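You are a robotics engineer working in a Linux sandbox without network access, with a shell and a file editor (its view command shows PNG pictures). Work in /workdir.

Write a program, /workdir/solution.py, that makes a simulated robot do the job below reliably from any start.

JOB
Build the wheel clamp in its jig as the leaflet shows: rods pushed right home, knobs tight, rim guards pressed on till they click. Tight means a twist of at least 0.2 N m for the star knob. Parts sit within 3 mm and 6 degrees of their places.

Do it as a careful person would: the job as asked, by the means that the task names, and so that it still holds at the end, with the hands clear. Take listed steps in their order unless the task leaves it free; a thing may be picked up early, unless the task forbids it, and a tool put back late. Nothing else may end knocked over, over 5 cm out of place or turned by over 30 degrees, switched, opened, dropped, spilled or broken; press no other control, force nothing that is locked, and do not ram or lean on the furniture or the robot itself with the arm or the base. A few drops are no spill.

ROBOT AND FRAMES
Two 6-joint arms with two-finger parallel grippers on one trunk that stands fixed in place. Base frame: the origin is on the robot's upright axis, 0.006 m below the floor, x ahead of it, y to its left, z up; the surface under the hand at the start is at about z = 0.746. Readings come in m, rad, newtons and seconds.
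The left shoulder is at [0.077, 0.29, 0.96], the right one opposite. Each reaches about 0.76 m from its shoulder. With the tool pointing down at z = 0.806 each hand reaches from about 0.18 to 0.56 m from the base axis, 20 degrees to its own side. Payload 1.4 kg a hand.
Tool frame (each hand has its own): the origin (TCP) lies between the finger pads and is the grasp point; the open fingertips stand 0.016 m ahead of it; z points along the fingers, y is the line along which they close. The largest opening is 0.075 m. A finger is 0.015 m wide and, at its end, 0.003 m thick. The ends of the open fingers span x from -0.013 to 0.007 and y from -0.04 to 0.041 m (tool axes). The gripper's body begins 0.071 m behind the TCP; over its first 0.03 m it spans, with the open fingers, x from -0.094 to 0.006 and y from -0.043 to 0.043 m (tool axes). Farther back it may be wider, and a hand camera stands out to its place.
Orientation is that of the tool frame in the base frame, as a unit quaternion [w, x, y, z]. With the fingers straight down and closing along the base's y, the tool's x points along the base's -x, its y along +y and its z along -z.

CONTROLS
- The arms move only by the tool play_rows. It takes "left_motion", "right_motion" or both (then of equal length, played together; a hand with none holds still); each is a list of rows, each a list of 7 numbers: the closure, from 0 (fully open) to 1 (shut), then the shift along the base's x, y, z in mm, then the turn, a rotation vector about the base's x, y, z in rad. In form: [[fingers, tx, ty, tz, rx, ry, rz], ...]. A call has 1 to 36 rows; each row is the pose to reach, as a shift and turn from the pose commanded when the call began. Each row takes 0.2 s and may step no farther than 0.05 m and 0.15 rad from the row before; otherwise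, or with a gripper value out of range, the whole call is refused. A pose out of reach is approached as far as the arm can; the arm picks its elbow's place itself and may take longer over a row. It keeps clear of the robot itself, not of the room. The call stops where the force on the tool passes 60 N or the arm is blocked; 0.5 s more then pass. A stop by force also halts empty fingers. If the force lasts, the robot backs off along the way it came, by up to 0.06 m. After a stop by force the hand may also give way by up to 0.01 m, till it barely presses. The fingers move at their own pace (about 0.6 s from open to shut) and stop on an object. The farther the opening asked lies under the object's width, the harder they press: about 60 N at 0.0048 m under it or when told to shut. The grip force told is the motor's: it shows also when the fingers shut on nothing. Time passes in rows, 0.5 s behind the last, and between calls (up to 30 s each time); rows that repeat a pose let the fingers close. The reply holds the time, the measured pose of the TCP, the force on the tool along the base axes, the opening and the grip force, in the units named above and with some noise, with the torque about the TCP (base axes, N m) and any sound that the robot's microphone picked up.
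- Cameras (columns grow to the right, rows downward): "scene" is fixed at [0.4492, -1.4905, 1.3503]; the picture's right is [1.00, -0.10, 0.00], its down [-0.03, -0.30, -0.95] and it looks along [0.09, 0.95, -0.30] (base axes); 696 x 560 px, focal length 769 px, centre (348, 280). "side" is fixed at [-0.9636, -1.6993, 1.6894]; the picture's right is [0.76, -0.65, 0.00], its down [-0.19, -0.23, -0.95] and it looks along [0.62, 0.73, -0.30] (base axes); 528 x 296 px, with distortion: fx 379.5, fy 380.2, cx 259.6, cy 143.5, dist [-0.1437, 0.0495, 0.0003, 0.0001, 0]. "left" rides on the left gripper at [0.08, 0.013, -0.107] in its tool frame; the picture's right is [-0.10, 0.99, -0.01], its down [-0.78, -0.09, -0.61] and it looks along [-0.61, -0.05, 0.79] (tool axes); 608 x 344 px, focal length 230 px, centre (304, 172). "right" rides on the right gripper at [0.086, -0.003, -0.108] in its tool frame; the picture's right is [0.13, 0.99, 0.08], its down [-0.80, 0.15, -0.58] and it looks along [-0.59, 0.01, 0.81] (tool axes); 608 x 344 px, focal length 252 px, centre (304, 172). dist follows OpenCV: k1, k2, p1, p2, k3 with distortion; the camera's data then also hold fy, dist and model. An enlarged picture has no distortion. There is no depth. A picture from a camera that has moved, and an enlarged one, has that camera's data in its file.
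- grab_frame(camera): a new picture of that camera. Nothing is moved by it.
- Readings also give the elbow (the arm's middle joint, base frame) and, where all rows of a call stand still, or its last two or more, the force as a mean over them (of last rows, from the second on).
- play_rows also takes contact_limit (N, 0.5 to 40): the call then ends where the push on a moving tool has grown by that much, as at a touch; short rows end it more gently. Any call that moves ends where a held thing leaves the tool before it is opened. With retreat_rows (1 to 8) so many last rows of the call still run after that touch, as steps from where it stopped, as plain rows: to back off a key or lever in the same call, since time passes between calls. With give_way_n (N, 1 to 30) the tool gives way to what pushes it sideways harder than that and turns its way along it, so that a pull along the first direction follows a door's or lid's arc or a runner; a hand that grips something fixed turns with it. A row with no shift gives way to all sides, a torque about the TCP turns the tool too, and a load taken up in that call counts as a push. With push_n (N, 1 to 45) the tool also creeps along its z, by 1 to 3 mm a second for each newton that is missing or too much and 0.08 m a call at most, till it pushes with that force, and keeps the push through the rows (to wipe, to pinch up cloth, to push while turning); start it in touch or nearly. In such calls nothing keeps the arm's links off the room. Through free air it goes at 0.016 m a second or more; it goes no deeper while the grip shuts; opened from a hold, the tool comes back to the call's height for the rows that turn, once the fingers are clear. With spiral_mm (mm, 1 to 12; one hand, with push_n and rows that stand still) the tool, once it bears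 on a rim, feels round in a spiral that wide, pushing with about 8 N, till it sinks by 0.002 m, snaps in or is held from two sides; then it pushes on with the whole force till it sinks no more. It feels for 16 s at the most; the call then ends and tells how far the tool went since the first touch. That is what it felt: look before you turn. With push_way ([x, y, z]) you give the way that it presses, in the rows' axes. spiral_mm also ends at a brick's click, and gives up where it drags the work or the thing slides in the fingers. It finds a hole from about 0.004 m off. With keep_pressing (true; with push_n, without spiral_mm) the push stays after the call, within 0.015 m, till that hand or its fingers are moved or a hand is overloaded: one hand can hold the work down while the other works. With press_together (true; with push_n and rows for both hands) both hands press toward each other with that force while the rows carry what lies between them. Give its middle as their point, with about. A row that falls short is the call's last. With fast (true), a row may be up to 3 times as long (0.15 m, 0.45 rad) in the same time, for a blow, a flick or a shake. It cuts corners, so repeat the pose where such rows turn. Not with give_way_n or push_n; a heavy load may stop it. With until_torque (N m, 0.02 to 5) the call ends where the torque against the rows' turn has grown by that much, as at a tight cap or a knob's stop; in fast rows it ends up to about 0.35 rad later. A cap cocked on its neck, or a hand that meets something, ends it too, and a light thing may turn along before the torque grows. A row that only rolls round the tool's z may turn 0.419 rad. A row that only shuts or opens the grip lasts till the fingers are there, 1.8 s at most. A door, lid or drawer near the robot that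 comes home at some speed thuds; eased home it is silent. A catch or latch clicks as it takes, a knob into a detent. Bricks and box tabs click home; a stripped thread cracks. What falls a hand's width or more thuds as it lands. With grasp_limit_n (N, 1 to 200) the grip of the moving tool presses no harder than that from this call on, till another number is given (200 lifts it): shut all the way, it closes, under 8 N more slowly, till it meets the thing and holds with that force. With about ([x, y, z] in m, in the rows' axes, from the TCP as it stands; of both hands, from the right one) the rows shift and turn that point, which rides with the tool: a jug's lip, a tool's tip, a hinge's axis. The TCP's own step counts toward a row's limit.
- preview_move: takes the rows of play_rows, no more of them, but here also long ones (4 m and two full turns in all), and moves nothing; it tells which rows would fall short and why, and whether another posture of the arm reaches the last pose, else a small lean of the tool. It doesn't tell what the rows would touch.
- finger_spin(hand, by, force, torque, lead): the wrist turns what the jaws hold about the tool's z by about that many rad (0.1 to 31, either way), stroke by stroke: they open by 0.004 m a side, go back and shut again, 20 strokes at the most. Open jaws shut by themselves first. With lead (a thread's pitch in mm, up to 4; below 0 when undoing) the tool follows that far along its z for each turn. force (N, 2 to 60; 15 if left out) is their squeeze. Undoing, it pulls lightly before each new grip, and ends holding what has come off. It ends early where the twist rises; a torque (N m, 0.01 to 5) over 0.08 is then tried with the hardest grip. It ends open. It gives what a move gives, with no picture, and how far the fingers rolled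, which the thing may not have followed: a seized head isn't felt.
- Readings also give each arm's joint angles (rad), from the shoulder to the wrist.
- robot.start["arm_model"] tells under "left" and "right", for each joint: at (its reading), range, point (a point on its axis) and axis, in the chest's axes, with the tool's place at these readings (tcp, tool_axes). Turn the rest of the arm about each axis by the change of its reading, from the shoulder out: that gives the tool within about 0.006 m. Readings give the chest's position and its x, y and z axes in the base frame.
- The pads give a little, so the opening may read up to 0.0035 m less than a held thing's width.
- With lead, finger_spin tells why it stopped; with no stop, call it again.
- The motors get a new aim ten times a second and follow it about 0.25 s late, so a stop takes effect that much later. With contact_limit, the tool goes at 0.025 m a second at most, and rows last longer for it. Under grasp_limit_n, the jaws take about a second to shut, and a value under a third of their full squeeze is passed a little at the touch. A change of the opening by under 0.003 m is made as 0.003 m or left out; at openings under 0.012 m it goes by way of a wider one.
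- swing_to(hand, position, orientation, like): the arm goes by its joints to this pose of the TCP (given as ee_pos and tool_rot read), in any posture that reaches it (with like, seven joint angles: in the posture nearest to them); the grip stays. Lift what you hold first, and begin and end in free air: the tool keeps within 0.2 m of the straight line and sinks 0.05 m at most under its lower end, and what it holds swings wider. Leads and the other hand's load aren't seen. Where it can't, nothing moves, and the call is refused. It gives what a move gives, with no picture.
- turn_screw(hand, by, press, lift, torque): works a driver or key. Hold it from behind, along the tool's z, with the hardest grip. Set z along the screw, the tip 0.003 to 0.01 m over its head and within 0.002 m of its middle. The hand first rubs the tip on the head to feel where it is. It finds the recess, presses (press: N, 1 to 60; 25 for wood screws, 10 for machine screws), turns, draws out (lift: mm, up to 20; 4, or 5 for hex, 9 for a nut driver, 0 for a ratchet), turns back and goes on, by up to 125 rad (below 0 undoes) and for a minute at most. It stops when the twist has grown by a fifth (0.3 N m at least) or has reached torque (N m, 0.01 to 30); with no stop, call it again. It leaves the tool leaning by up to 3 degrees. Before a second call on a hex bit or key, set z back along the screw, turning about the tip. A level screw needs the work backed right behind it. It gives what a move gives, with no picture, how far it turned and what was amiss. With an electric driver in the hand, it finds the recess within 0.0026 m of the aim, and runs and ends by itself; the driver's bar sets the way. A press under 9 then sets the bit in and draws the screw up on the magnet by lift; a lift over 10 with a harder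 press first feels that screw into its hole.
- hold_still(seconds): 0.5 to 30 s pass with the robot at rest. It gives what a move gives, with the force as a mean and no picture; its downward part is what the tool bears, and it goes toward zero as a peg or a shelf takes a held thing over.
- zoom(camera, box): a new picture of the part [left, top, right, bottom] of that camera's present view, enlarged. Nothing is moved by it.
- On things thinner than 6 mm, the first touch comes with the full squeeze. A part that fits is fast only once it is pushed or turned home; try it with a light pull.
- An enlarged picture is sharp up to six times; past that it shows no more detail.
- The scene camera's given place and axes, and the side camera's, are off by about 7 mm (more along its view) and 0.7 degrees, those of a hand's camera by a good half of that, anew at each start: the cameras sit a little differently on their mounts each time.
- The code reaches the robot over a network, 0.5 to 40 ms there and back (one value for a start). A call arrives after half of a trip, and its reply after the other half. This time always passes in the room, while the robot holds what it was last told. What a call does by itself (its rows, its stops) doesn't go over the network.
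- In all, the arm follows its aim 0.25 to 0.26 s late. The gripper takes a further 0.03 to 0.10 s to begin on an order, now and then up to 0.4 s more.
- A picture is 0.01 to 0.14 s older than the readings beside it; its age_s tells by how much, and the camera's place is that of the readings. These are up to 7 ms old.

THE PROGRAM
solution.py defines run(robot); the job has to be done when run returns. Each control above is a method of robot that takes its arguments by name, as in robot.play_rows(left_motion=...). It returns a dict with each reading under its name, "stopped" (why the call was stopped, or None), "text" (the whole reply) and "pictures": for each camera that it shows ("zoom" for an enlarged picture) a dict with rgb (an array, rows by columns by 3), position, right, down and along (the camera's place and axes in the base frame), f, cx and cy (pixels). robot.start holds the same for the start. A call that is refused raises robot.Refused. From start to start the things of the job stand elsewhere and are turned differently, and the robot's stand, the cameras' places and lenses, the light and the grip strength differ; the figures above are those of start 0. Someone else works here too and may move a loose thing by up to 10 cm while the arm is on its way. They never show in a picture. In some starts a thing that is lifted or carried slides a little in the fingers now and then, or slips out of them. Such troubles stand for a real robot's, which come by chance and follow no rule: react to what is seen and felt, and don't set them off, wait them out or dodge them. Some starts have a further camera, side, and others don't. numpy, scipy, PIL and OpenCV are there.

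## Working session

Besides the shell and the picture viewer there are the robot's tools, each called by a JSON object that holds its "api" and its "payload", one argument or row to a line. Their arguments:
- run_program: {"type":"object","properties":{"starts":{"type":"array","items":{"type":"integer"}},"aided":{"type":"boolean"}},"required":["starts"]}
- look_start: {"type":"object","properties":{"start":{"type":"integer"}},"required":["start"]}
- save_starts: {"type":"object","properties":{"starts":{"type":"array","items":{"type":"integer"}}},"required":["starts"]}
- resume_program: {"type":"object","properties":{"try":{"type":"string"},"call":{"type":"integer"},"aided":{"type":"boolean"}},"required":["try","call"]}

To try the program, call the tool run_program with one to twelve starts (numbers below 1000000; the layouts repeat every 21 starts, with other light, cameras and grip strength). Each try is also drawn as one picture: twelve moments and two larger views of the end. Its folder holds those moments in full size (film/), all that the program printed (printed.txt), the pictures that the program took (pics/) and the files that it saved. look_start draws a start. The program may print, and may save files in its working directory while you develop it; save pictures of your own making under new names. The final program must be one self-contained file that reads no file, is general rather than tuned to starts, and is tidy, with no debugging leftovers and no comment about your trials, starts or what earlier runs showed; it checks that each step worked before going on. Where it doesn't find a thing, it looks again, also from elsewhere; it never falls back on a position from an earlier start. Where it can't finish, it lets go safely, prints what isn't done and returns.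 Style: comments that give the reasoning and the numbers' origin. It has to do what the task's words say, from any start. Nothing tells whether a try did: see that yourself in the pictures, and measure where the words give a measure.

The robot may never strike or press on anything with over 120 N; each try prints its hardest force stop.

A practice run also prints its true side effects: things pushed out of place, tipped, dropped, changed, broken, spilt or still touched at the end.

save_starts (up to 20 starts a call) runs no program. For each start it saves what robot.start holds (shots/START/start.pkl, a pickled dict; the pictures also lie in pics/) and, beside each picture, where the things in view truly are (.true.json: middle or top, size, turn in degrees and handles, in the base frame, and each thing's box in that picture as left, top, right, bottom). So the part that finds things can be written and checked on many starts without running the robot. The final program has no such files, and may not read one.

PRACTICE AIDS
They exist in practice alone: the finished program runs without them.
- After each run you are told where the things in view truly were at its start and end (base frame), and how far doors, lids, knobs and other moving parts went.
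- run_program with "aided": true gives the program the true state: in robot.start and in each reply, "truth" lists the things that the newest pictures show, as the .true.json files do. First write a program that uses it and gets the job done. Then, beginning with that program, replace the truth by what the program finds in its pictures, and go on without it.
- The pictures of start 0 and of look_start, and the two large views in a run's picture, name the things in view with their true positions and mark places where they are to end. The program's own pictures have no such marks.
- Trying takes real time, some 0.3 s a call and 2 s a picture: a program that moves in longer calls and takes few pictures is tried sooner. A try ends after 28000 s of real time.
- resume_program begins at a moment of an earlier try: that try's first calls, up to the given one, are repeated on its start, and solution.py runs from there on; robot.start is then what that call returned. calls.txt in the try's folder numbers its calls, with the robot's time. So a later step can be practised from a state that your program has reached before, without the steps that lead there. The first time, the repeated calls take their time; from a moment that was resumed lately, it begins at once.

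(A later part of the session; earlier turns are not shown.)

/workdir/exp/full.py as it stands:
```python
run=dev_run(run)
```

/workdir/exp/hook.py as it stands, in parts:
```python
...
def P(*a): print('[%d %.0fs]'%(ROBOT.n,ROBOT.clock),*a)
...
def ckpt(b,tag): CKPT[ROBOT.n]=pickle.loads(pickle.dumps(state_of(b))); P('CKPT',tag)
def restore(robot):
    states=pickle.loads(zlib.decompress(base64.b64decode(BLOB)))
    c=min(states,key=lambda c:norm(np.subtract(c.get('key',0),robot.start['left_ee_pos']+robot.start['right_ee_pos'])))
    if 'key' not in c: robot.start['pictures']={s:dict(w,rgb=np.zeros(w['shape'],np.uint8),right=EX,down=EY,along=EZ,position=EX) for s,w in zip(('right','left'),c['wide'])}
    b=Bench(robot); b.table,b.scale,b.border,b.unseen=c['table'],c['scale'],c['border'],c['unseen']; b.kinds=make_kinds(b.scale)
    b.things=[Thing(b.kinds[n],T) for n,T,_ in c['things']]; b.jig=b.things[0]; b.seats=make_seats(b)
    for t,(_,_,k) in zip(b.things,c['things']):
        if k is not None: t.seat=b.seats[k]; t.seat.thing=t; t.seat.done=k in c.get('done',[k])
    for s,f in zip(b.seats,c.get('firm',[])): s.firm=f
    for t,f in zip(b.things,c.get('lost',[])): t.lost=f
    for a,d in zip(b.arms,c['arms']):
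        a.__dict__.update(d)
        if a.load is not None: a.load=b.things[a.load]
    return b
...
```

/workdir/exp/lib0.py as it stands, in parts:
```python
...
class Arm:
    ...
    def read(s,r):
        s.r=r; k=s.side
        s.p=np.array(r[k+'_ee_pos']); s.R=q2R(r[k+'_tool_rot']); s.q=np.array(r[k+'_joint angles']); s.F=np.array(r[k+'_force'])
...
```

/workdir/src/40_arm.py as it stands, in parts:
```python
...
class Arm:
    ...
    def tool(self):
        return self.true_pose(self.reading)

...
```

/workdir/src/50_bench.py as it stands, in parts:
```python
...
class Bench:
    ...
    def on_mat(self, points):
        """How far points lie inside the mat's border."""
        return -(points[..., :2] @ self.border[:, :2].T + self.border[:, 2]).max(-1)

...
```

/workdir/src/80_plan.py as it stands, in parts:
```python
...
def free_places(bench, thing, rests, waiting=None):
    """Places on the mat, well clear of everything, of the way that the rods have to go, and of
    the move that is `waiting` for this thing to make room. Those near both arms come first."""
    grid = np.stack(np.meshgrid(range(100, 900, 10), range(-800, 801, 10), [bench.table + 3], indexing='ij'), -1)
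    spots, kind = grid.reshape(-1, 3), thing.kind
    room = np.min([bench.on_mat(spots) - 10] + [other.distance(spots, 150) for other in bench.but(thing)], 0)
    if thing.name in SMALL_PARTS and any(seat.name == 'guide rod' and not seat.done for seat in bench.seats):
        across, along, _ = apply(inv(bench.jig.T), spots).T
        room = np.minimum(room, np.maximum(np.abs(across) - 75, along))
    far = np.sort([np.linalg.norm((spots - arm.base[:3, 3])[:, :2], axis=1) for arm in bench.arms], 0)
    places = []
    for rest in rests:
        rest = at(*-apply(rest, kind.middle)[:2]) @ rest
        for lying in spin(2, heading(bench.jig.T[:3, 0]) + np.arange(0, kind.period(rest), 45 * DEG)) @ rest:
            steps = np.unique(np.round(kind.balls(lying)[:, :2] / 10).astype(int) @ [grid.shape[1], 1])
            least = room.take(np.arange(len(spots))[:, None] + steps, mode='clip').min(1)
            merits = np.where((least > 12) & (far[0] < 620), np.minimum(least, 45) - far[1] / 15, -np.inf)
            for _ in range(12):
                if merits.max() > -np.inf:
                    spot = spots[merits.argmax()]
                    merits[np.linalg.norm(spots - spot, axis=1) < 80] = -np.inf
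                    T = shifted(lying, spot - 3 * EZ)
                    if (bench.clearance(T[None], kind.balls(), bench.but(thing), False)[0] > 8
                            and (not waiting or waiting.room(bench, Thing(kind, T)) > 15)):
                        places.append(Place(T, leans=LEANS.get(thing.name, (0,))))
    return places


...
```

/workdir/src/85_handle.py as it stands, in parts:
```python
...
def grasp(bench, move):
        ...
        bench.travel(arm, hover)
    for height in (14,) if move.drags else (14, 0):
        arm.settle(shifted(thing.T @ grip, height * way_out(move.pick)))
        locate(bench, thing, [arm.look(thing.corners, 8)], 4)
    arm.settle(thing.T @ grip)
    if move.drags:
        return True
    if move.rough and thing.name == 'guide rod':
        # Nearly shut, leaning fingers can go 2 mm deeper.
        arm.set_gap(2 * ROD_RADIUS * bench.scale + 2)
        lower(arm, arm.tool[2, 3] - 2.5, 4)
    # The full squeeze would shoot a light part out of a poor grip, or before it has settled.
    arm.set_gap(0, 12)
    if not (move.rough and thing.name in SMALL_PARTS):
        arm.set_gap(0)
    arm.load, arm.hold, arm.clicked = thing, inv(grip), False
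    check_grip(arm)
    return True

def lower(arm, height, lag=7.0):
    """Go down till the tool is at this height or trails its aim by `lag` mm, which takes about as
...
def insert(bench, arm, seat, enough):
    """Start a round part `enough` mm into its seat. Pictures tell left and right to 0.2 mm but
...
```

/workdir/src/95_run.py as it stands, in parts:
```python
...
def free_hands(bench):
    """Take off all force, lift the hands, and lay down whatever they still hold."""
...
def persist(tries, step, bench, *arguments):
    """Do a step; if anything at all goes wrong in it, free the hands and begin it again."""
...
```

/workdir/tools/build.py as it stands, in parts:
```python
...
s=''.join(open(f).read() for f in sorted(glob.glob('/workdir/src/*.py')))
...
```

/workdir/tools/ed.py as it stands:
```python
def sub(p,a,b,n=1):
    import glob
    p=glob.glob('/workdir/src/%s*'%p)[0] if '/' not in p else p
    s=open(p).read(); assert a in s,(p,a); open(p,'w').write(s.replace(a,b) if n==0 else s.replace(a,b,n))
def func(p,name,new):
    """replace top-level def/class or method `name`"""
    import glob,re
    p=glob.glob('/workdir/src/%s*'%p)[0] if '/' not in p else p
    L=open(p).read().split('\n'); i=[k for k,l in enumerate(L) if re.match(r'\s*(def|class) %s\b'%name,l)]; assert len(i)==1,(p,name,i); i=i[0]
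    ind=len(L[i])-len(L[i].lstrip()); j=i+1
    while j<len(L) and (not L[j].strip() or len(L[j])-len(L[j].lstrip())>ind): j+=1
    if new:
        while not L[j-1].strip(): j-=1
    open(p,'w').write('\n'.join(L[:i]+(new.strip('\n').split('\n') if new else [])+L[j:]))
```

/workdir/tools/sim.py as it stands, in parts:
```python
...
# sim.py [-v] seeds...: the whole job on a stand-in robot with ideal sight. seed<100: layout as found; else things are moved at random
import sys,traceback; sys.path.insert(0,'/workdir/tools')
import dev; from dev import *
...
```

```bash
cd /workdir && python3 - <<'EOF'
import sys; sys.path.insert(0,'/workdir/tools')
from ed import *
sub('85_',"""        # Nearly shut, leaning fingers can go 2 mm deeper.""","""        # Nearly shut, leaning fingers can go deeper before one of them meets the table.""")
sub('85_',"lower(arm, arm.tool[2, 3] - 2.5, 4)","lower(arm, arm.tool[2, 3] - 4.5, 4)")
EOF
cat tools/build.py; cat > exp/res.py <<'EOF'
@dev_run
def run(robot):
    b=restore(robot); b.unseen=0
    try: free_hands(b)
    except Trouble as e: P('TROUBLE',e)
    if not b.seats[0].done: return persist(10,fetch_early,b,[])
    for seat in [s for s in b.seats if not s.done][:COUNT]: persist(3,build_in,b,seat)
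COUNT=1
EOF
python3 tools/build.py exp/hook.py exp/res.py 045:34:372 045:31:135 045:27:138
```

```text
#!/usr/bin/env python3
# build.py [dev file ...] [S | RUN:START:CALL]: concatenates src/*.py (+ dev hooks, + state blob) into solution.py
import sys,glob,pickle,zlib,base64
s=''.join(open(f).read() for f in sorted(glob.glob('/workdir/src/*.py')))
for f in sys.argv[1:]:
    if f.endswith('.py'): s+='\n\n'+open(f).read(); continue
    if f=='S': st=[pickle.load(open(g,'rb')) for g in glob.glob('/workdir/exp/state/*.pkl')]
    else:
        r,k,n=f.split(':'); st=[pickle.load(open(glob.glob(f'/workdir/runs/*{r}_start{k}/ckpt.pkl')[0],'rb'))[int(n)]]
    s+='\nBLOB=%r\n'%base64.b64encode(zlib.compress(pickle.dumps(st))).decode()
open('/workdir/solution.py','w').write(s); compile(s,'solution.py','exec'); print(s.count('\n'),'lines')
3070 lines
```

```bash
cd /workdir && cat > tools/build.py <<'EOF'
#!/usr/bin/env python3
# build.py [dev file ...] [RUN:START:CALL ...]: concatenates src/*.py (+ dev hooks, + state blob) into solution.py
import sys,glob,pickle,zlib,base64
s=''.join(open(f).read() for f in sorted(glob.glob('/workdir/src/*.py'))); st=[]
if len(sys.argv)==1: s=''.join(l for l in s.splitlines(True) if not l.rstrip().endswith('#D'))
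for f in sys.argv[1:]:
    if f.endswith('.py'): s+='\n\n'+open(f).read(); continue
    r,k,n=f.split(':'); c=pickle.load(open(glob.glob(f'/workdir/runs/*{r}_start{k}/ckpt.pkl')[0],'rb'))[int(n)]
    c['key']=[x/1000 for a in c['arms'][::-1] for x in a['aim'][:3,3]]; st.append(c)
if st: s+='\nBLOB=%r\n'%base64.b64encode(zlib.compress(pickle.dumps(st))).decode()
open('/workdir/solution.py','w').write(s); compile(s,'solution.py','exec'); print(s.count('\n'),'lines')
EOF
sed -i "s/    if 'key' not in c: robot.start\['pictures'\]/    robot.start['pictures']/" exp/hook.py; python3 tools/build.py exp/hook.py exp/res.py 045:34:372 045:31:135 045:27:138
```

```text
3066 lines
```

{"api": "resume_program", "payload": {
  "try": "045_start34",
  "call": 372,
  "aided": true
}}

```text
start 34: the program ran to its end; ended at 809 s after 113 calls; force stops 0; side effects: none; picture: runs/046_start34/film.png
truly, at the start (base frame, m): end bracket middle [0.521, 0.319, 0.756], turned 36.0 degrees; head carriage middle [0.32, 0.354, 0.763], turned 36.0 degrees; sliding bracket middle [0.354, 0.492, 0.763], turned 62.0 degrees; guide rod middle [0.213, 0.057, 0.748], turned 2.0 degrees; guide rod middle [0.327, -0.015, 0.748], turned -5.0 degrees; clamp claw middle [0.357, -0.242, 0.772], turned -123.0 degrees; clamp claw middle [0.572, 0.014, 0.772], turned -96.0 degrees; clamp claw middle [0.41, -0.197, 0.772], turned 11.0 degrees; clamp claw middle [0.422, -0.306, 0.772], turned -64.0 degrees; star knob middle [0.507, -0.132, 0.756], turned 17.0 degrees; star knob middle [0.524, -0.21, 0.756], turned -17.0 degrees; rim guard middle [0.276, -0.155, 0.75], turned 26.0 degrees; rim guard middle [0.252, -0.253, 0.759], turned -107.0 degrees; rim guard middle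 [0.237, -0.364, 0.758], turned 168.0 degrees; rim guard middle [0.286, -0.478, 0.75], turned 40.0 degrees
truly, at the end (base frame, m): end bracket middle [0.433, 0.177, 0.788], turned -91.0 degrees; head carriage middle [0.43, 0.055, 0.794], turned 89.0 degrees; sliding bracket middle [0.428, -0.067, 0.794], turned 89.0 degrees; guide rod middle [0.393, 0.035, 0.787], turned -1.0 degrees; guide rod middle [0.467, 0.033, 0.787], turned 179.0 degrees; clamp claw middle [0.357, -0.242, 0.772], turned -123.0 degrees; clamp claw middle [0.572, 0.014, 0.772], turned -96.0 degrees; clamp claw middle [0.22, -0.004, 0.772], turned 10.0 degrees; clamp claw middle [0.422, -0.306, 0.772], turned -64.0 degrees; star knob middle [0.507, -0.132, 0.756], turned 17.0 degrees; star knob middle [0.524, -0.21, 0.756], turned -17.0 degrees; rim guard middle [0.276, -0.155, 0.75], turned 26.0 degrees; rim guard middle [0.228, -0.173, 0.752], turned -104.0 degrees; rim guard middle [0.268, -0.102, 0.75], turned 44.0 degrees; rim guard middle [0.286, -0.478, 0.75], turned 40.0 degrees; leaflet middle [0.735, -0.024, 0.874], turned -94.0 degrees
```

{"api": "resume_program", "payload": {
  "try": "045_start31",
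  "call": 135,
  "aided": true
}}

```text
start 31: the program ran to its end; ended at 299 s after 38 calls; force stops 0; side effects: none; picture: runs/047_start31/film.png
truly, at the start (base frame, m): end bracket middle [0.38, 0.405, 0.755], turned -12.0 degrees; head carriage middle [0.293, 0.28, 0.761], turned -172.0 degrees; sliding bracket middle [0.592, 0.355, 0.761], turned 106.0 degrees; guide rod middle [0.259, 0.016, 0.759], turned 175.0 degrees; guide rod middle [0.347, -0.029, 0.746], turned 175.0 degrees; clamp claw middle [0.486, -0.345, 0.771], turned -160.0 degrees; clamp claw middle [0.589, -0.344, 0.771], turned 135.0 degrees; clamp claw middle [0.389, -0.475, 0.771], turned -144.0 degrees; clamp claw middle [0.423, -0.242, 0.771], turned 27.0 degrees; star knob middle [0.495, -0.278, 0.754], turned -57.0 degrees; star knob middle [0.423, -0.37, 0.754], turned 22.0 degrees; rim guard middle [0.239, -0.175, 0.748], turned -142.0 degrees; rim guard middle [0.251, -0.239, 0.758], turned -108.0 degrees; rim guard middle [0.188, -0.281, 0.748], turned -109.0 degrees; rim guard middle [0.222, -0.452, 0.75], turned -80.0 degrees
truly, at the end (base frame, m): end bracket middle [0.38, 0.405, 0.755], turned -12.0 degrees; head carriage middle [0.293, 0.28, 0.761], turned -172.0 degrees; sliding bracket middle [0.592, 0.355, 0.761], turned 106.0 degrees; guide rod middle [0.259, 0.016, 0.759], turned 175.0 degrees; guide rod middle [0.347, -0.029, 0.746], turned 175.0 degrees; clamp claw middle [0.486, -0.345, 0.771], turned -160.0 degrees; clamp claw middle [0.589, -0.344, 0.771], turned 135.0 degrees; clamp claw middle [0.389, -0.475, 0.771], turned -144.0 degrees; clamp claw middle [0.423, -0.242, 0.771], turned 27.0 degrees; star knob middle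 [0.495, -0.278, 0.754], turned -57.0 degrees; star knob middle [0.423, -0.37, 0.754], turned 22.0 degrees; rim guard middle [0.239, -0.175, 0.748], turned -142.0 degrees; rim guard middle [0.291, -0.18, 0.75], turned 9.0 degrees; rim guard middle [0.295, -0.13, 0.748], turned 175.0 degrees; rim guard middle [0.222, -0.452, 0.75], turned -80.0 degrees; leaflet middle [0.685, 0.032, 0.872], turned -82.0 degrees
```

{"api": "resume_program", "payload": {
  "try": "045_start27",
  "call": 138,
  "aided": true
}}

```text
start 27: the program ran to its end; ended at 288 s after 35 calls; force stops 0; side effects: none; picture: runs/048_start27/film.png
truly, at the start (base frame, m): end bracket middle [0.54, 0.393, 0.756], turned -16.0 degrees; head carriage middle [0.416, 0.374, 0.762], turned -170.0 degrees; sliding bracket middle [0.73, 0.433, 0.762], turned -16.0 degrees; guide rod middle [0.387, 0.071, 0.747], turned -179.0 degrees; guide rod middle [0.514, 0.073, 0.747], turned 180.0 degrees; clamp claw middle [0.713, -0.314, 0.772], turned -150.0 degrees; clamp claw middle [0.441, -0.183, 0.779], turned 71.0 degrees; clamp claw middle [0.772, -0.239, 0.772], turned 0.0 degrees; clamp claw middle [0.55, -0.311, 0.772], turned -13.0 degrees; star knob middle [0.755, -0.068, 0.755], turned 93.0 degrees; star knob middle [0.637, -0.154, 0.755], turned -152.0 degrees; rim guard middle [0.382, -0.226, 0.749], turned -109.0 degrees; rim guard middle [0.428, -0.308, 0.757], turned -65.0 degrees; rim guard middle [0.394, -0.28, 0.749], turned -104.0 degrees; rim guard middle [0.43, -0.474, 0.749], turned 134.0 degrees
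truly, at the end (base frame, m): end bracket middle [0.54, 0.393, 0.756], turned -16.0 degrees; head carriage middle [0.416, 0.374, 0.762], turned -170.0 degrees; sliding bracket middle [0.73, 0.433, 0.762], turned -16.0 degrees; guide rod middle [0.387, 0.071, 0.747], turned -179.0 degrees; guide rod middle [0.514, 0.073, 0.747], turned 180.0 degrees; clamp claw middle [0.713, -0.314, 0.772], turned -150.0 degrees; clamp claw middle [0.441, -0.183, 0.779], turned 71.0 degrees; clamp claw middle [0.772, -0.239, 0.772], turned 0.0 degrees; clamp claw middle [0.55, -0.311, 0.772], turned -13.0 degrees; star knob middle [0.697, -0.12, 0.755], turned 93.0 degrees; star knob middle [0.51, -0.125, 0.755], turned -119.0 degrees; rim guard middle [0.382, -0.226, 0.749], turned -109.0 degrees; rim guard middle [0.428, -0.308, 0.757], turned -65.0 degrees; rim guard middle [0.394, -0.28, 0.749], turned -104.0 degrees; rim guard middle [0.43, -0.474, 0.749], turned 134.0 degrees; leaflet middle [0.927, 0.021, 0.873], turned -93.0 degrees
```

```bash
cd /workdir && for r in 046_start34 047_start31 048_start27; do echo == $r; grep -a -E 'move|TROUBLE|DRAG|dragged|#|hold|CKPT' runs/$r/printed.txt | cut -c1-150 | head -24; done; grep -a -B2 -A6 'ROUGH' runs/046_start34/printed.txt | cut -c1-150 | grep -a lower
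```

```text
== 046_start34
[0 0s] move guide rod [218.  55. 745.] right 5.0 25 ROUGH
[4 632s] move guide rod [212.  62. 745.] right 7.2 20 ROUGH
[31 670s] move clamp claw [ 412. -195.  769.] right 3.6 5 5 to [220.   0. 739.]
[41 685s]   hold 0.38 158 [-0.83  0.05  0.4   0.24  0.01 -0.  ] gap 14.7
[43 689s]   hold 0.42 157 [-0.15  0.02  0.18 -0.08  0.05  0.04] gap 14.7
[49 696s] move guide rod [330.  -0. 745.] right 4.9 0 0 to near guide rod
[53 707s] move guide rod [323.  -2. 745.] right 4.0 0 0 to near guide rod
[113 808s] CKPT near guide rod
== 047_start31
[0 0s] move rim guard [ 183. -282.  749.] right 13.1 20 ROUGH
[10 259s]   hold 0.67 297 [-0.71 -0.22  1.63 -0.48  2.68 -0.38] gap 21.6
[12 264s]   hold 0.65 296 [-0.14  0.   -0.    0.15  0.99  0.07] gap 21.6
[19 272s] move rim guard [ 248. -240.  758.] right 8.3 0 0 to [ 290. -180.  740.]
[30 286s]   hold 0.71 183 [ 0.35 -0.14  0.86  1.27 -0.14  0.07] gap 17.2
[32 291s]   hold 0.64 183 [-0.04  0.01 -0.05 -0.07 -0.3  -0.03] gap 17.2
== 048_start27
[0 0s] move star knob [ 639. -162.  750.] right 4.0 30 30 to [ 510. -130.  735.]
[11 255s]   hold 0.69 202 [-1.44  0.03  0.27  0.06 -0.27  0.01] gap 30.4
[13 258s]   hold 0.58 202 [-0.16 -0.02  0.22  0.17 -0.14  0.06] gap 30.4
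[22 267s] move star knob [757. -73. 750.] right 5.2 58 58 to [ 701. -129.  735.]
[29 280s] DRAG [-56.57 -56.57   0.  ]
[31 285s]   dragged 21.5 [4.5 1.8 0.3]
[17 651s]     lower above 4.5 behind 3.3 [-0.8 -2.2  6.2] [-0.09  0.81]
[18 652s]     lower above 4.1 behind 5.1 [0.6 0.2 9.2] [0.01 0.71]
```

```bash
cd /workdir && python3 - <<'EOF'
import sys; sys.path.insert(0,'/workdir/tools')
from ed import *
sub('80_',"[bench.on_mat(spots) - 10]","[bench.on_mat(spots) / 2.5]")
EOF
tools/ins 045; tools/lg 045 29 0 2000 'MISSED|CKPT|TROUBLE|move' 150
```

```text
22 939 l t5 nceb 1.6,-1.4,1 1.4,-1.4,-1 1.4,-1.5,-1 | -0.0,-0.1,-2 -0.0,1.3,-5 0.1,1.8,-8
23 963 l t20 fceb -0.3,-2.3,0 -2.5,-2.2,-1 0.2,-2.5,-1 | -1.2,0.2,-2 -1.5,0.5,-3 -3.4,-0.3,-11
23 1110 r t5 ncsb -1.3,-0.4,1 -1.3,-0.1,-1 -2.1,-1.6,-1 | -0.9,0.2,-5 -0.2,3.9,-11
23 1287 l t5 rgncsb -1.4,-1.0,2 -0.4,-1.5,-3 -1.0,-0.8,-3 | -0.3,0.7,-2 0.5,2.0,-6 2.7,2.6,-11
29 635 r t20 sksb 1.1,-1.2,-0 -0.5,0.1,-2 1.1,-2.3,-2 | 0.3,0.8,0 -1.0,0.3,-6 -0.5,-0.8,-8
29 844 l t20 fceb -2.9,-1.2,1 -1.8,-2.1,-0 -1.5,-2.2,-1 | -0.1,0.4,0 -1.3,1.8,-5 -2.6,3.8,-13
29 888 r t30 fcsb 0.9,-2.4,-0 2.0,-0.1,-2 2.7,-0.3,-2 | -0.4,1.5,1 -1.0,3.9,-0 -0.3,4.5,-1 | 0.8,-0.4,0 1.6,1.8,-0 1.5,-0.5,-9
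29 991 r t10 ncsb -1.1,-1.2,-0 -1.7,-2.2,-2 -3.8,-2.0,-1 | 0.9,-0.3,2 0.2,-1.8,-0 0.1,-2.0,-1 | -0.9,-2.7,1 -0.7,-2.7,-0 -0.9,-4.7,-1 | -0.1,1.0,-1 -0.1,1.2,-3 -0.8,2.0,-12
29 1244 l t0 rgnceb 0.8,-1.3,-1 1.2,-2.1,-2 -0.2,-0.5,-2 | -1.7,-0.2,-0 -0.7,-1.6,-2 3.8,2.1,-8
35 889 r t15 fcsb 1.1,-2.8,1 1.3,-2.3,-1 1.4,-2.7,-1 | 0.2,-0.8,-2 -0.3,0.8,-6 0.4,1.8,-13
35 1076 r t15 rgfcsb -0.5,-1.2,-1 -1.7,2.1,-3 1.8,0.3,-3 | 0.4,0.1,-2 0.6,1.9,-6 0.4,-1.1,-11
[134] CKPT stock
[134] move star knob [607. 9. 755.] right 5.1 40 40 to [340. -90. 740.]
[160] CKPT early
[160] move end bracket [663. 369. 755.] left 18.0 40 40 to [611. 421. 740.]
[183] move end bracket [612. 418. 755.] left 9.9 15 15 to [390. 439. 740.]
[206] move end bracket [388. 440. 755.] left 3.4 0 0 to end bracket
[242] CKPT end bracket
[242] move head carriage [423. 539. 762.] left 3.9 5 5 to head carriage
[277] CKPT head carriage
[277] move sliding bracket [458. 357. 762.] left 4.1 15 15 to sliding bracket
[309] CKPT sliding bracket
[309] move guide rod [359. 110. 756.] right 3.5 7 10 to far guide rod
[385] CKPT far guide rod
[385] move clamp claw [425. -340. 772.] right 3.3 0 0 to [310. -420. 740.]
[406] move guide rod [299. 117. 760.] right 3.6 10 0 to near guide rod
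[470] CKPT near guide rod
[470] move star knob [350. -83. 755.] left 3.5 0 0 to star knob of the head carriage
[635] CKPT star knob of the head carriage
[635] move star knob [573. -127. 755.] right 4.0 20 20 to star knob of the sliding bracket
[667] MISSED
[844] CKPT star knob of the sliding bracket
[844] move clamp claw [256. 122. 772.] left 4.6 20 20 to far claw of the end bracket
[872] MISSED
[888] CKPT far claw of the end bracket
[888] move clamp claw [557. -176. 772.] right 4.9 30 30 to far claw of the sliding bracket
[929] MISSED
[945] MISSED
[962] CKPT far claw of the sliding bracket
[962] move clamp claw [313. -421. 772.] right 8.7 45 45 to near claw of the end bracket
[991] CKPT near claw of the end bracket
[991] move clamp claw [239. -400. 772.] right 4.0 10 10 to near claw of the sliding bracket
[1031] MISSED
[1047] MISSED
[1061] MISSED
[1086] CKPT near claw of the sliding bracket
[1086] move rim guard [267. -85. 750.] left 11.3 5 5 to [300. -61. 750.]
[1111] move rim guard [301. -52. 750.] left 8.2 45 45 to rim guard on the far claw of the end bracket
[1145] CKPT rim guard on the far claw of the end bracket
[1145] move rim guard [250. -346. 750.] right 14.9 22 50 to [420. -180. 740.]
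[1168] move rim guard [418. -183. 752.] right 5.2 30 30 to rim guard on the far claw of the sliding bracket
[1208] CKPT rim guard on the far claw of the sliding bracket
[1208] move rim guard [252. -216. 750.] right 5.1 15 15 to [409. -260. 750.]
[1226] move rim guard [420. -260. 750.] right 11.1 20 50 to [370. 70. 740.]
[1244] move rim guard [367. 70. 752.] left 3.7 0 0 to rim guard on the near claw of the end bracket
[1277] MISSED
[1310] CKPT rim guard on the near claw of the end bracket
[1310] move rim guard [235. -260. 750.] right 12.6 20 50 to [300. -50. 740.]
[1331] move rim guard [300. -52. 752.] right 3.6 0 0 to rim guard on the near claw of the sliding bracket
[1360] CKPT rim guard on the near claw of the sliding bracket
```

```bash
cd /workdir && python3 tools/build.py exp/hook.py exp/full.py && df -h /workdir | tail -1
```

```text
3057 lines
/dev/vda        252G  8.4G   73G  11% /
```

{"api": "run_program", "payload": {
  "starts": [20,43,44,48,52,55]
}}

```text
start 20: the program ran to its end; ended at 1841 s after 1187 calls; force stops 0; side effects: none; picture: runs/049_start20/film.png
truly, at the start (base frame, m): end bracket middle [0.502, 0.25, 0.75], turned -127.0 degrees; head carriage middle [0.233, 0.261, 0.757], turned -164.0 degrees; sliding bracket middle [0.485, 0.357, 0.757], turned -75.0 degrees; guide rod middle [0.258, -0.039, 0.755], turned -176.0 degrees; guide rod middle [0.306, -0.035, 0.755], turned -176.0 degrees; clamp claw middle [0.61, -0.386, 0.766], turned 5.0 degrees; clamp claw middle [0.444, -0.268, 0.766], turned 21.0 degrees; clamp claw middle [0.229, -0.207, 0.766], turned 35.0 degrees; clamp claw middle [0.463, -0.213, 0.766], turned 62.0 degrees; star knob middle [0.522, -0.261, 0.749], turned -32.0 degrees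; star knob middle [0.422, -0.338, 0.749], turned 100.0 degrees; rim guard middle [0.3, -0.294, 0.751], turned -20.0 degrees; rim guard middle [0.302, -0.37, 0.753], turned -60.0 degrees; rim guard middle [0.232, -0.317, 0.744], turned -137.0 degrees; rim guard middle [0.311, -0.581, 0.744], turned 33.0 degrees
truly, at the end (base frame, m): end bracket middle [0.44, 0.106, 0.783], turned -86.0 degrees; head carriage middle [0.448, -0.021, 0.79], turned -86.0 degrees; sliding bracket middle [0.456, -0.146, 0.79], turned -86.0 degrees; guide rod middle [0.411, -0.044, 0.782], turned 4.0 degrees; guide rod middle [0.488, -0.039, 0.782], turned -176.0 degrees; clamp claw middle [0.381, -0.151, 0.81], turned 7.0 degrees; clamp claw middle [0.515, 0.11, 0.81], turned 87.0 degrees; clamp claw middle [0.365, 0.1, 0.81], turned -166.0 degrees; clamp claw middle [0.531, -0.141, 0.81], turned -82.0 degrees; star knob middle [0.448, -0.021, 0.813], turned 142.0 degrees; star knob middle [0.456, -0.146, 0.813], turned -148.0 degrees; rim guard middle [0.365, 0.1, 0.842], turned -169.0 degrees; rim guard middle [0.515, 0.11, 0.842], turned -65.0 degrees; rim guard middle [0.381, -0.151, 0.842], turned 116.0 degrees; rim guard middle [0.531, -0.141, 0.842], turned -149.0 degrees

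start 43: the program ran to its end; ended at 1886 s after 1228 calls; force stops 0; side effects: none; picture: runs/049_start43/film.png
truly, at the start (base frame, m): end bracket middle [0.699, 0.428, 0.753], turned 97.0 degrees; head carriage middle [0.501, 0.58, 0.76], turned -75.0 degrees; sliding bracket middle [0.648, 0.597, 0.76], turned -31.0 degrees; guide rod middle [0.378, 0.202, 0.757], turned 175.0 degrees; guide rod middle [0.428, 0.198, 0.757], turned 175.0 degrees; clamp claw middle [0.461, 0.126, 0.77], turned -68.0 degrees; clamp claw middle [0.514, -0.215, 0.77], turned 114.0 degrees; clamp claw middle [0.49, -0.051, 0.77], turned -16.0 degrees; clamp claw middle [0.687, -0.219, 0.77], turned -6.0 degrees; star knob middle [0.729, 0.008, 0.752], turned -172.0 degrees; star knob middle [0.615, -0.188, 0.752], turned 137.0 degrees; rim guard middle [0.343, -0.008, 0.746], turned -115.0 degrees; rim guard middle [0.348, -0.141, 0.756], turned -103.0 degrees; rim guard middle [0.413, -0.299, 0.746], turned -109.0 degrees; rim guard middle [0.366, -0.336, 0.746], turned 6.0 degrees
truly, at the end (base frame, m): end bracket middle [0.581, 0.321, 0.787], turned -95.0 degrees; head carriage middle [0.569, 0.19, 0.794], turned -95.0 degrees; sliding bracket middle [0.558, 0.061, 0.794], turned -95.0 degrees; guide rod middle [0.607, 0.164, 0.786], turned -5.0 degrees; guide rod middle [0.527, 0.171, 0.786], turned 175.0 degrees; clamp claw middle [0.658, 0.314, 0.815], turned -70.0 degrees; clamp claw middle [0.503, 0.326, 0.815], turned 158.0 degrees; clamp claw middle [0.635, 0.055, 0.815], turned -14.0 degrees; clamp claw middle [0.48, 0.067, 0.815], turned -21.0 degrees; star knob middle [0.558, 0.061, 0.818], turned -171.0 degrees; star knob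 middle [0.569, 0.19, 0.818], turned -111.0 degrees; rim guard middle [0.635, 0.055, 0.848], turned 124.0 degrees; rim guard middle [0.658, 0.314, 0.848], turned 5.0 degrees; rim guard middle [0.48, 0.067, 0.848], turned 155.0 degrees; rim guard middle [0.503, 0.326, 0.848], turned 166.0 degrees

start 44: the program ran to its end; ended at 2073 s after 1408 calls; force stops 0; side effects: none; picture: runs/049_start44/film.png
truly, at the start (base frame, m): end bracket middle [0.663, 0.159, 0.757], turned -19.0 degrees; head carriage middle [0.365, 0.48, 0.764], turned 179.0 degrees; sliding bracket middle [0.495, 0.393, 0.764], turned 158.0 degrees; guide rod middle [0.316, 0.148, 0.749], turned 180.0 degrees; guide rod middle [0.393, 0.106, 0.762], turned 178.0 degrees; clamp claw middle [0.545, 0.076, 0.781], turned -173.0 degrees; clamp claw middle [0.412, -0.452, 0.773], turned -79.0 degrees; clamp claw middle [0.452, -0.089, 0.773], turned 169.0 degrees; clamp claw middle [0.549, -0.273, 0.773], turned -98.0 degrees; star knob middle [0.666, -0.079, 0.757], turned -121.0 degrees; star knob middle [0.629, -0.147, 0.757], turned -159.0 degrees; rim guard middle [0.348, -0.1, 0.751], turned 137.0 degrees; rim guard middle [0.335, -0.235, 0.759], turned 8.0 degrees; rim guard middle [0.352, -0.193, 0.761], turned -94.0 degrees; rim guard middle [0.355, -0.266, 0.761], turned -115.0 degrees
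truly, at the end (base frame, m): end bracket middle [0.542, 0.243, 0.789], turned -92.0 degrees; head carriage middle [0.538, 0.12, 0.796], turned 88.0 degrees; sliding bracket middle [0.534, -0.001, 0.796], turned 88.0 degrees; guide rod middle [0.5, 0.101, 0.788], turned 178.0 degrees; guide rod middle [0.574, 0.098, 0.788], turned 178.0 degrees; clamp claw middle [0.615, 0.239, 0.816], turned -98.0 degrees; clamp claw middle [0.461, 0.002, 0.816], turned -140.0 degrees; clamp claw middle [0.606, -0.004, 0.816], turned -156.0 degrees; star knob middle [0.534, -0.001, 0.819], turned -138.0 degrees; star knob middle [0.538, 0.12, 0.819], turned -166.0 degrees; rim guard middle [0.461, 0.002, 0.846], turned 174.0 degrees; rim guard middle [0.615, 0.239, 0.846], turned -43.0 degrees; rim guard middle [0.606, -0.004, 0.846], turned -114.0 degrees

start 48: the program ran to its end; ended at 2289 s after 1492 calls; force stops 0; side effects: none; picture: runs/049_start48/film.png
truly, at the start (base frame, m): end bracket middle [0.54, 0.393, 0.756], turned -16.0 degrees; head carriage middle [0.416, 0.374, 0.762], turned -170.0 degrees; sliding bracket middle [0.73, 0.433, 0.762], turned -16.0 degrees; guide rod middle [0.387, 0.071, 0.747], turned -179.0 degrees; guide rod middle [0.514, 0.073, 0.747], turned 180.0 degrees; clamp claw middle [0.713, -0.314, 0.772], turned -150.0 degrees; clamp claw middle [0.441, -0.183, 0.779], turned 71.0 degrees; clamp claw middle [0.772, -0.239, 0.772], turned 0.0 degrees; clamp claw middle [0.55, -0.311, 0.772], turned -13.0 degrees; star knob middle [0.755, -0.068, 0.755], turned 93.0 degrees; star knob middle [0.637, -0.154, 0.755], turned -152.0 degrees; rim guard middle [0.382, -0.226, 0.749], turned -109.0 degrees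; rim guard middle [0.428, -0.308, 0.757], turned -65.0 degrees; rim guard middle [0.394, -0.28, 0.749], turned -104.0 degrees; rim guard middle [0.43, -0.474, 0.749], turned 134.0 degrees
truly, at the end (base frame, m): end bracket middle [0.61, 0.233, 0.788], turned -89.0 degrees; head carriage middle [0.612, 0.109, 0.794], turned -89.0 degrees; sliding bracket middle [0.615, -0.014, 0.794], turned -89.0 degrees; guide rod middle [0.651, 0.087, 0.787], turned 1.0 degrees; guide rod middle [0.575, 0.086, 0.787], turned -179.0 degrees; clamp claw middle [0.688, -0.014, 0.815], turned -148.0 degrees; clamp claw middle [0.684, 0.233, 0.815], turned 102.0 degrees; clamp claw middle [0.541, -0.015, 0.815], turned 86.0 degrees; clamp claw middle [0.536, 0.23, 0.815], turned 23.0 degrees; star knob middle [0.615, -0.014, 0.818], turned 175.0 degrees; star knob middle [0.612, 0.109, 0.818], turned -4.0 degrees; rim guard middle [0.688, -0.014, 0.846], turned -160.0 degrees; rim guard middle [0.541, -0.015, 0.846], turned -72.0 degrees

start 52: the program ran to its end; ended at 1851 s after 1172 calls; force stops 0; side effects: none; picture: runs/049_start52/film.png
truly, at the start (base frame, m): end bracket middle [0.38, 0.405, 0.755], turned -12.0 degrees; head carriage middle [0.293, 0.28, 0.761], turned -172.0 degrees; sliding bracket middle [0.592, 0.355, 0.761], turned 106.0 degrees; guide rod middle [0.259, 0.016, 0.759], turned 175.0 degrees; guide rod middle [0.347, -0.029, 0.746], turned 175.0 degrees; clamp claw middle [0.486, -0.345, 0.771], turned -160.0 degrees; clamp claw middle [0.589, -0.344, 0.771], turned 135.0 degrees; clamp claw middle [0.389, -0.475, 0.771], turned -144.0 degrees; clamp claw middle [0.423, -0.242, 0.771], turned 27.0 degrees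; star knob middle [0.495, -0.278, 0.754], turned -57.0 degrees; star knob middle [0.423, -0.37, 0.754], turned 22.0 degrees; rim guard middle [0.239, -0.175, 0.748], turned -142.0 degrees; rim guard middle [0.251, -0.239, 0.758], turned -108.0 degrees; rim guard middle [0.188, -0.281, 0.748], turned -109.0 degrees; rim guard middle [0.222, -0.451, 0.75], turned -84.0 degrees; leaflet middle [0.685, 0.032, 0.872], turned -82.0 degrees
truly, at the end (base frame, m): end bracket middle [0.46, 0.15, 0.787], turned -94.0 degrees; head carriage middle [0.451, 0.024, 0.794], turned 85.0 degrees; sliding bracket middle [0.441, -0.1, 0.794], turned 85.0 degrees; guide rod middle [0.487, 0.0, 0.786], turned -4.0 degrees; guide rod middle [0.411, 0.005, 0.786], turned 176.0 degrees; clamp claw middle [0.386, 0.153, 0.815], turned -150.0 degrees; clamp claw middle [0.367, -0.093, 0.815], turned -152.0 degrees; clamp claw middle [0.534, 0.143, 0.815], turned -37.0 degrees; star knob middle [0.451, 0.024, 0.817], turned 20.0 degrees; star knob middle [0.441, -0.1, 0.817], turned -124.0 degrees; rim guard middle [0.386, 0.153, 0.846], turned 59.0 degrees; rim guard middle [0.534, 0.143, 0.846], turned -69.0 degrees; rim guard middle [0.367, -0.093, 0.846], turned -135.0 degrees

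start 55: the program ran to its end; ended at 1795 s after 1147 calls; force stops 0; side effects: none; picture: runs/049_start55/film.png
truly, at the start (base frame, m): end bracket middle [0.521, 0.319, 0.756], turned 36.0 degrees; head carriage middle [0.32, 0.354, 0.763], turned 36.0 degrees; sliding bracket middle [0.354, 0.492, 0.763], turned 62.0 degrees; guide rod middle [0.213, 0.057, 0.748], turned 2.0 degrees; guide rod middle [0.327, -0.015, 0.748], turned -5.0 degrees; clamp claw middle [0.357, -0.242, 0.772], turned -123.0 degrees; clamp claw middle [0.572, 0.014, 0.772], turned -96.0 degrees; clamp claw middle [0.41, -0.197, 0.772], turned 11.0 degrees; clamp claw middle [0.422, -0.306, 0.772], turned -64.0 degrees; star knob middle [0.507, -0.132, 0.756], turned 17.0 degrees; star knob middle [0.524, -0.21, 0.756], turned -17.0 degrees; rim guard middle [0.276, -0.155, 0.75], turned 26.0 degrees; rim guard middle [0.252, -0.253, 0.759], turned -107.0 degrees; rim guard middle [0.237, -0.364, 0.758], turned 168.0 degrees; rim guard middle [0.286, -0.478, 0.75], turned 40.0 degrees
truly, at the end (base frame, m): end bracket middle [0.432, 0.177, 0.788], turned -91.0 degrees; head carriage middle [0.43, 0.054, 0.794], turned 89.0 degrees; sliding bracket middle [0.428, -0.067, 0.794], turned 89.0 degrees; guide rod middle [0.392, 0.034, 0.787], turned -1.0 degrees; guide rod middle [0.467, 0.033, 0.787], turned 179.0 degrees; clamp claw middle [0.5, -0.068, 0.815], turned 155.0 degrees; clamp claw middle [0.36, 0.176, 0.815], turned -106.0 degrees; clamp claw middle [0.505, 0.175, 0.815], turned 123.0 degrees; clamp claw middle [0.355, -0.065, 0.815], turned -68.0 degrees; star knob middle [0.43, 0.054, 0.817], turned -153.0 degrees; star knob middle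 [0.428, -0.067, 0.817], turned -142.0 degrees; rim guard middle [0.36, 0.176, 0.845], turned -122.0 degrees; rim guard middle [0.505, 0.175, 0.845], turned 112.0 degrees; rim guard middle [0.355, -0.065, 0.845], turned 140.0 degrees; rim guard middle [0.5, -0.068, 0.845], turned 149.0 degrees
```

```bash
cd /workdir; tools/sm 049; cat tools/sm
```

```text
== 20: 15/15 done; last ('1186', '1835', 'rim guard on the near claw of the sliding bracket') end ('1187', '1841') missed 1 again 0 stir 0 snap 4 thud 0 moves 21
== 43: 15/15 done; last ('1226', '1878', 'rim guard on the near claw of the sliding bracket') end ('1228', '1886') missed 1 again 0 stir 0 snap 4 thud 0 moves 22
== 44: 15/15 done; last ('1406', '2065', 'rim guard on the near claw of the sliding bracket') end ('1408', '2073') missed 7 again 0 stir 0 snap 4 thud 0 moves 22
     230 a end bracket did not stay where it was put | 1209 the near claw of the sliding bracket does not go on
== 48: 15/15 done; last ('1491', '2284', 'rim guard on the near claw of the sliding bracket') end ('1492', '2289') missed 2 again 0 stir 0 snap 4 thud 0 moves 24
== 52: 15/15 done; last ('1170', '1843', 'rim guard on the near claw of the sliding bracket') end ('1172', '1851') missed 4 again 0 stir 0 snap 4 thud 0 moves 20
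     719 the right arm did not get there (stopped in row 4 (right hand): the held thing left the tool; the commanded pose is now the measured one) | 727 the right arm did not get there (stopped in row 6 (right hand): the held thing left the tool; the commanded pose is now the measured one)+++
== 55: 15/15 done; last ('1145', '1787', 'rim guard on the near claw of the sliding bracket') end ('1147', '1795') missed 1 again 0 stir 0 snap 4 thud 0 moves 21
#!/usr/bin/env python3
# sm RUN [START..]: one-line summary per start + troubles
import sys,glob,re
a=sys.argv
for d in sorted(glob.glob(f'/workdir/runs/{a[1]}_start*'),key=lambda d:int(d.split('start')[1])):
    st=d.split('start')[1]
    if a[2:] and st not in a[2:]: continue
    s=open(d+'/printed.txt').read()
    ck=[m for m in re.findall(r'\[(\d+) (\d+)s\] CKPT (.*)',s) if m[2] not in('trouble','early')]
    end=re.search(r'\[(\d+) (\d+)s\] end',s)
    print(f'== {st}: {len(ck)-1}/15 done; last',ck[-1] if ck else None,'end',end and end.groups(),'missed',s.count('MISSED'),'again',s.count('AGAIN'),'stir',s.count('STIR'),'snap',len(re.findall('snap|click',s)),'thud',s.count('thud'),'moves',s.count('] move'))
    T=re.findall(r'\[(\d+) \d+s\] TROUBLE (.*)',s); last=None; out=[]
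    for n,t in T:
        if t.startswith('Traceback'):
            tb=s[s.index(f'[{n} '):]; tb=tb[tb.index('Traceback'):]; L=tb[:tb.index('CKPT')].strip().split('\n'); t=' '.join(x.strip() for x in L if x.startswith('  File'))[-45:]+' '+[x for x in L if 'Error' in x or 'Refused' in x][-1]
        if t!=last: out.append(f'{n} {t[:150]}')
        else: out[-1]+='+'
        last=t
    if out: print('    ',' | '.join(out[:9]))
```

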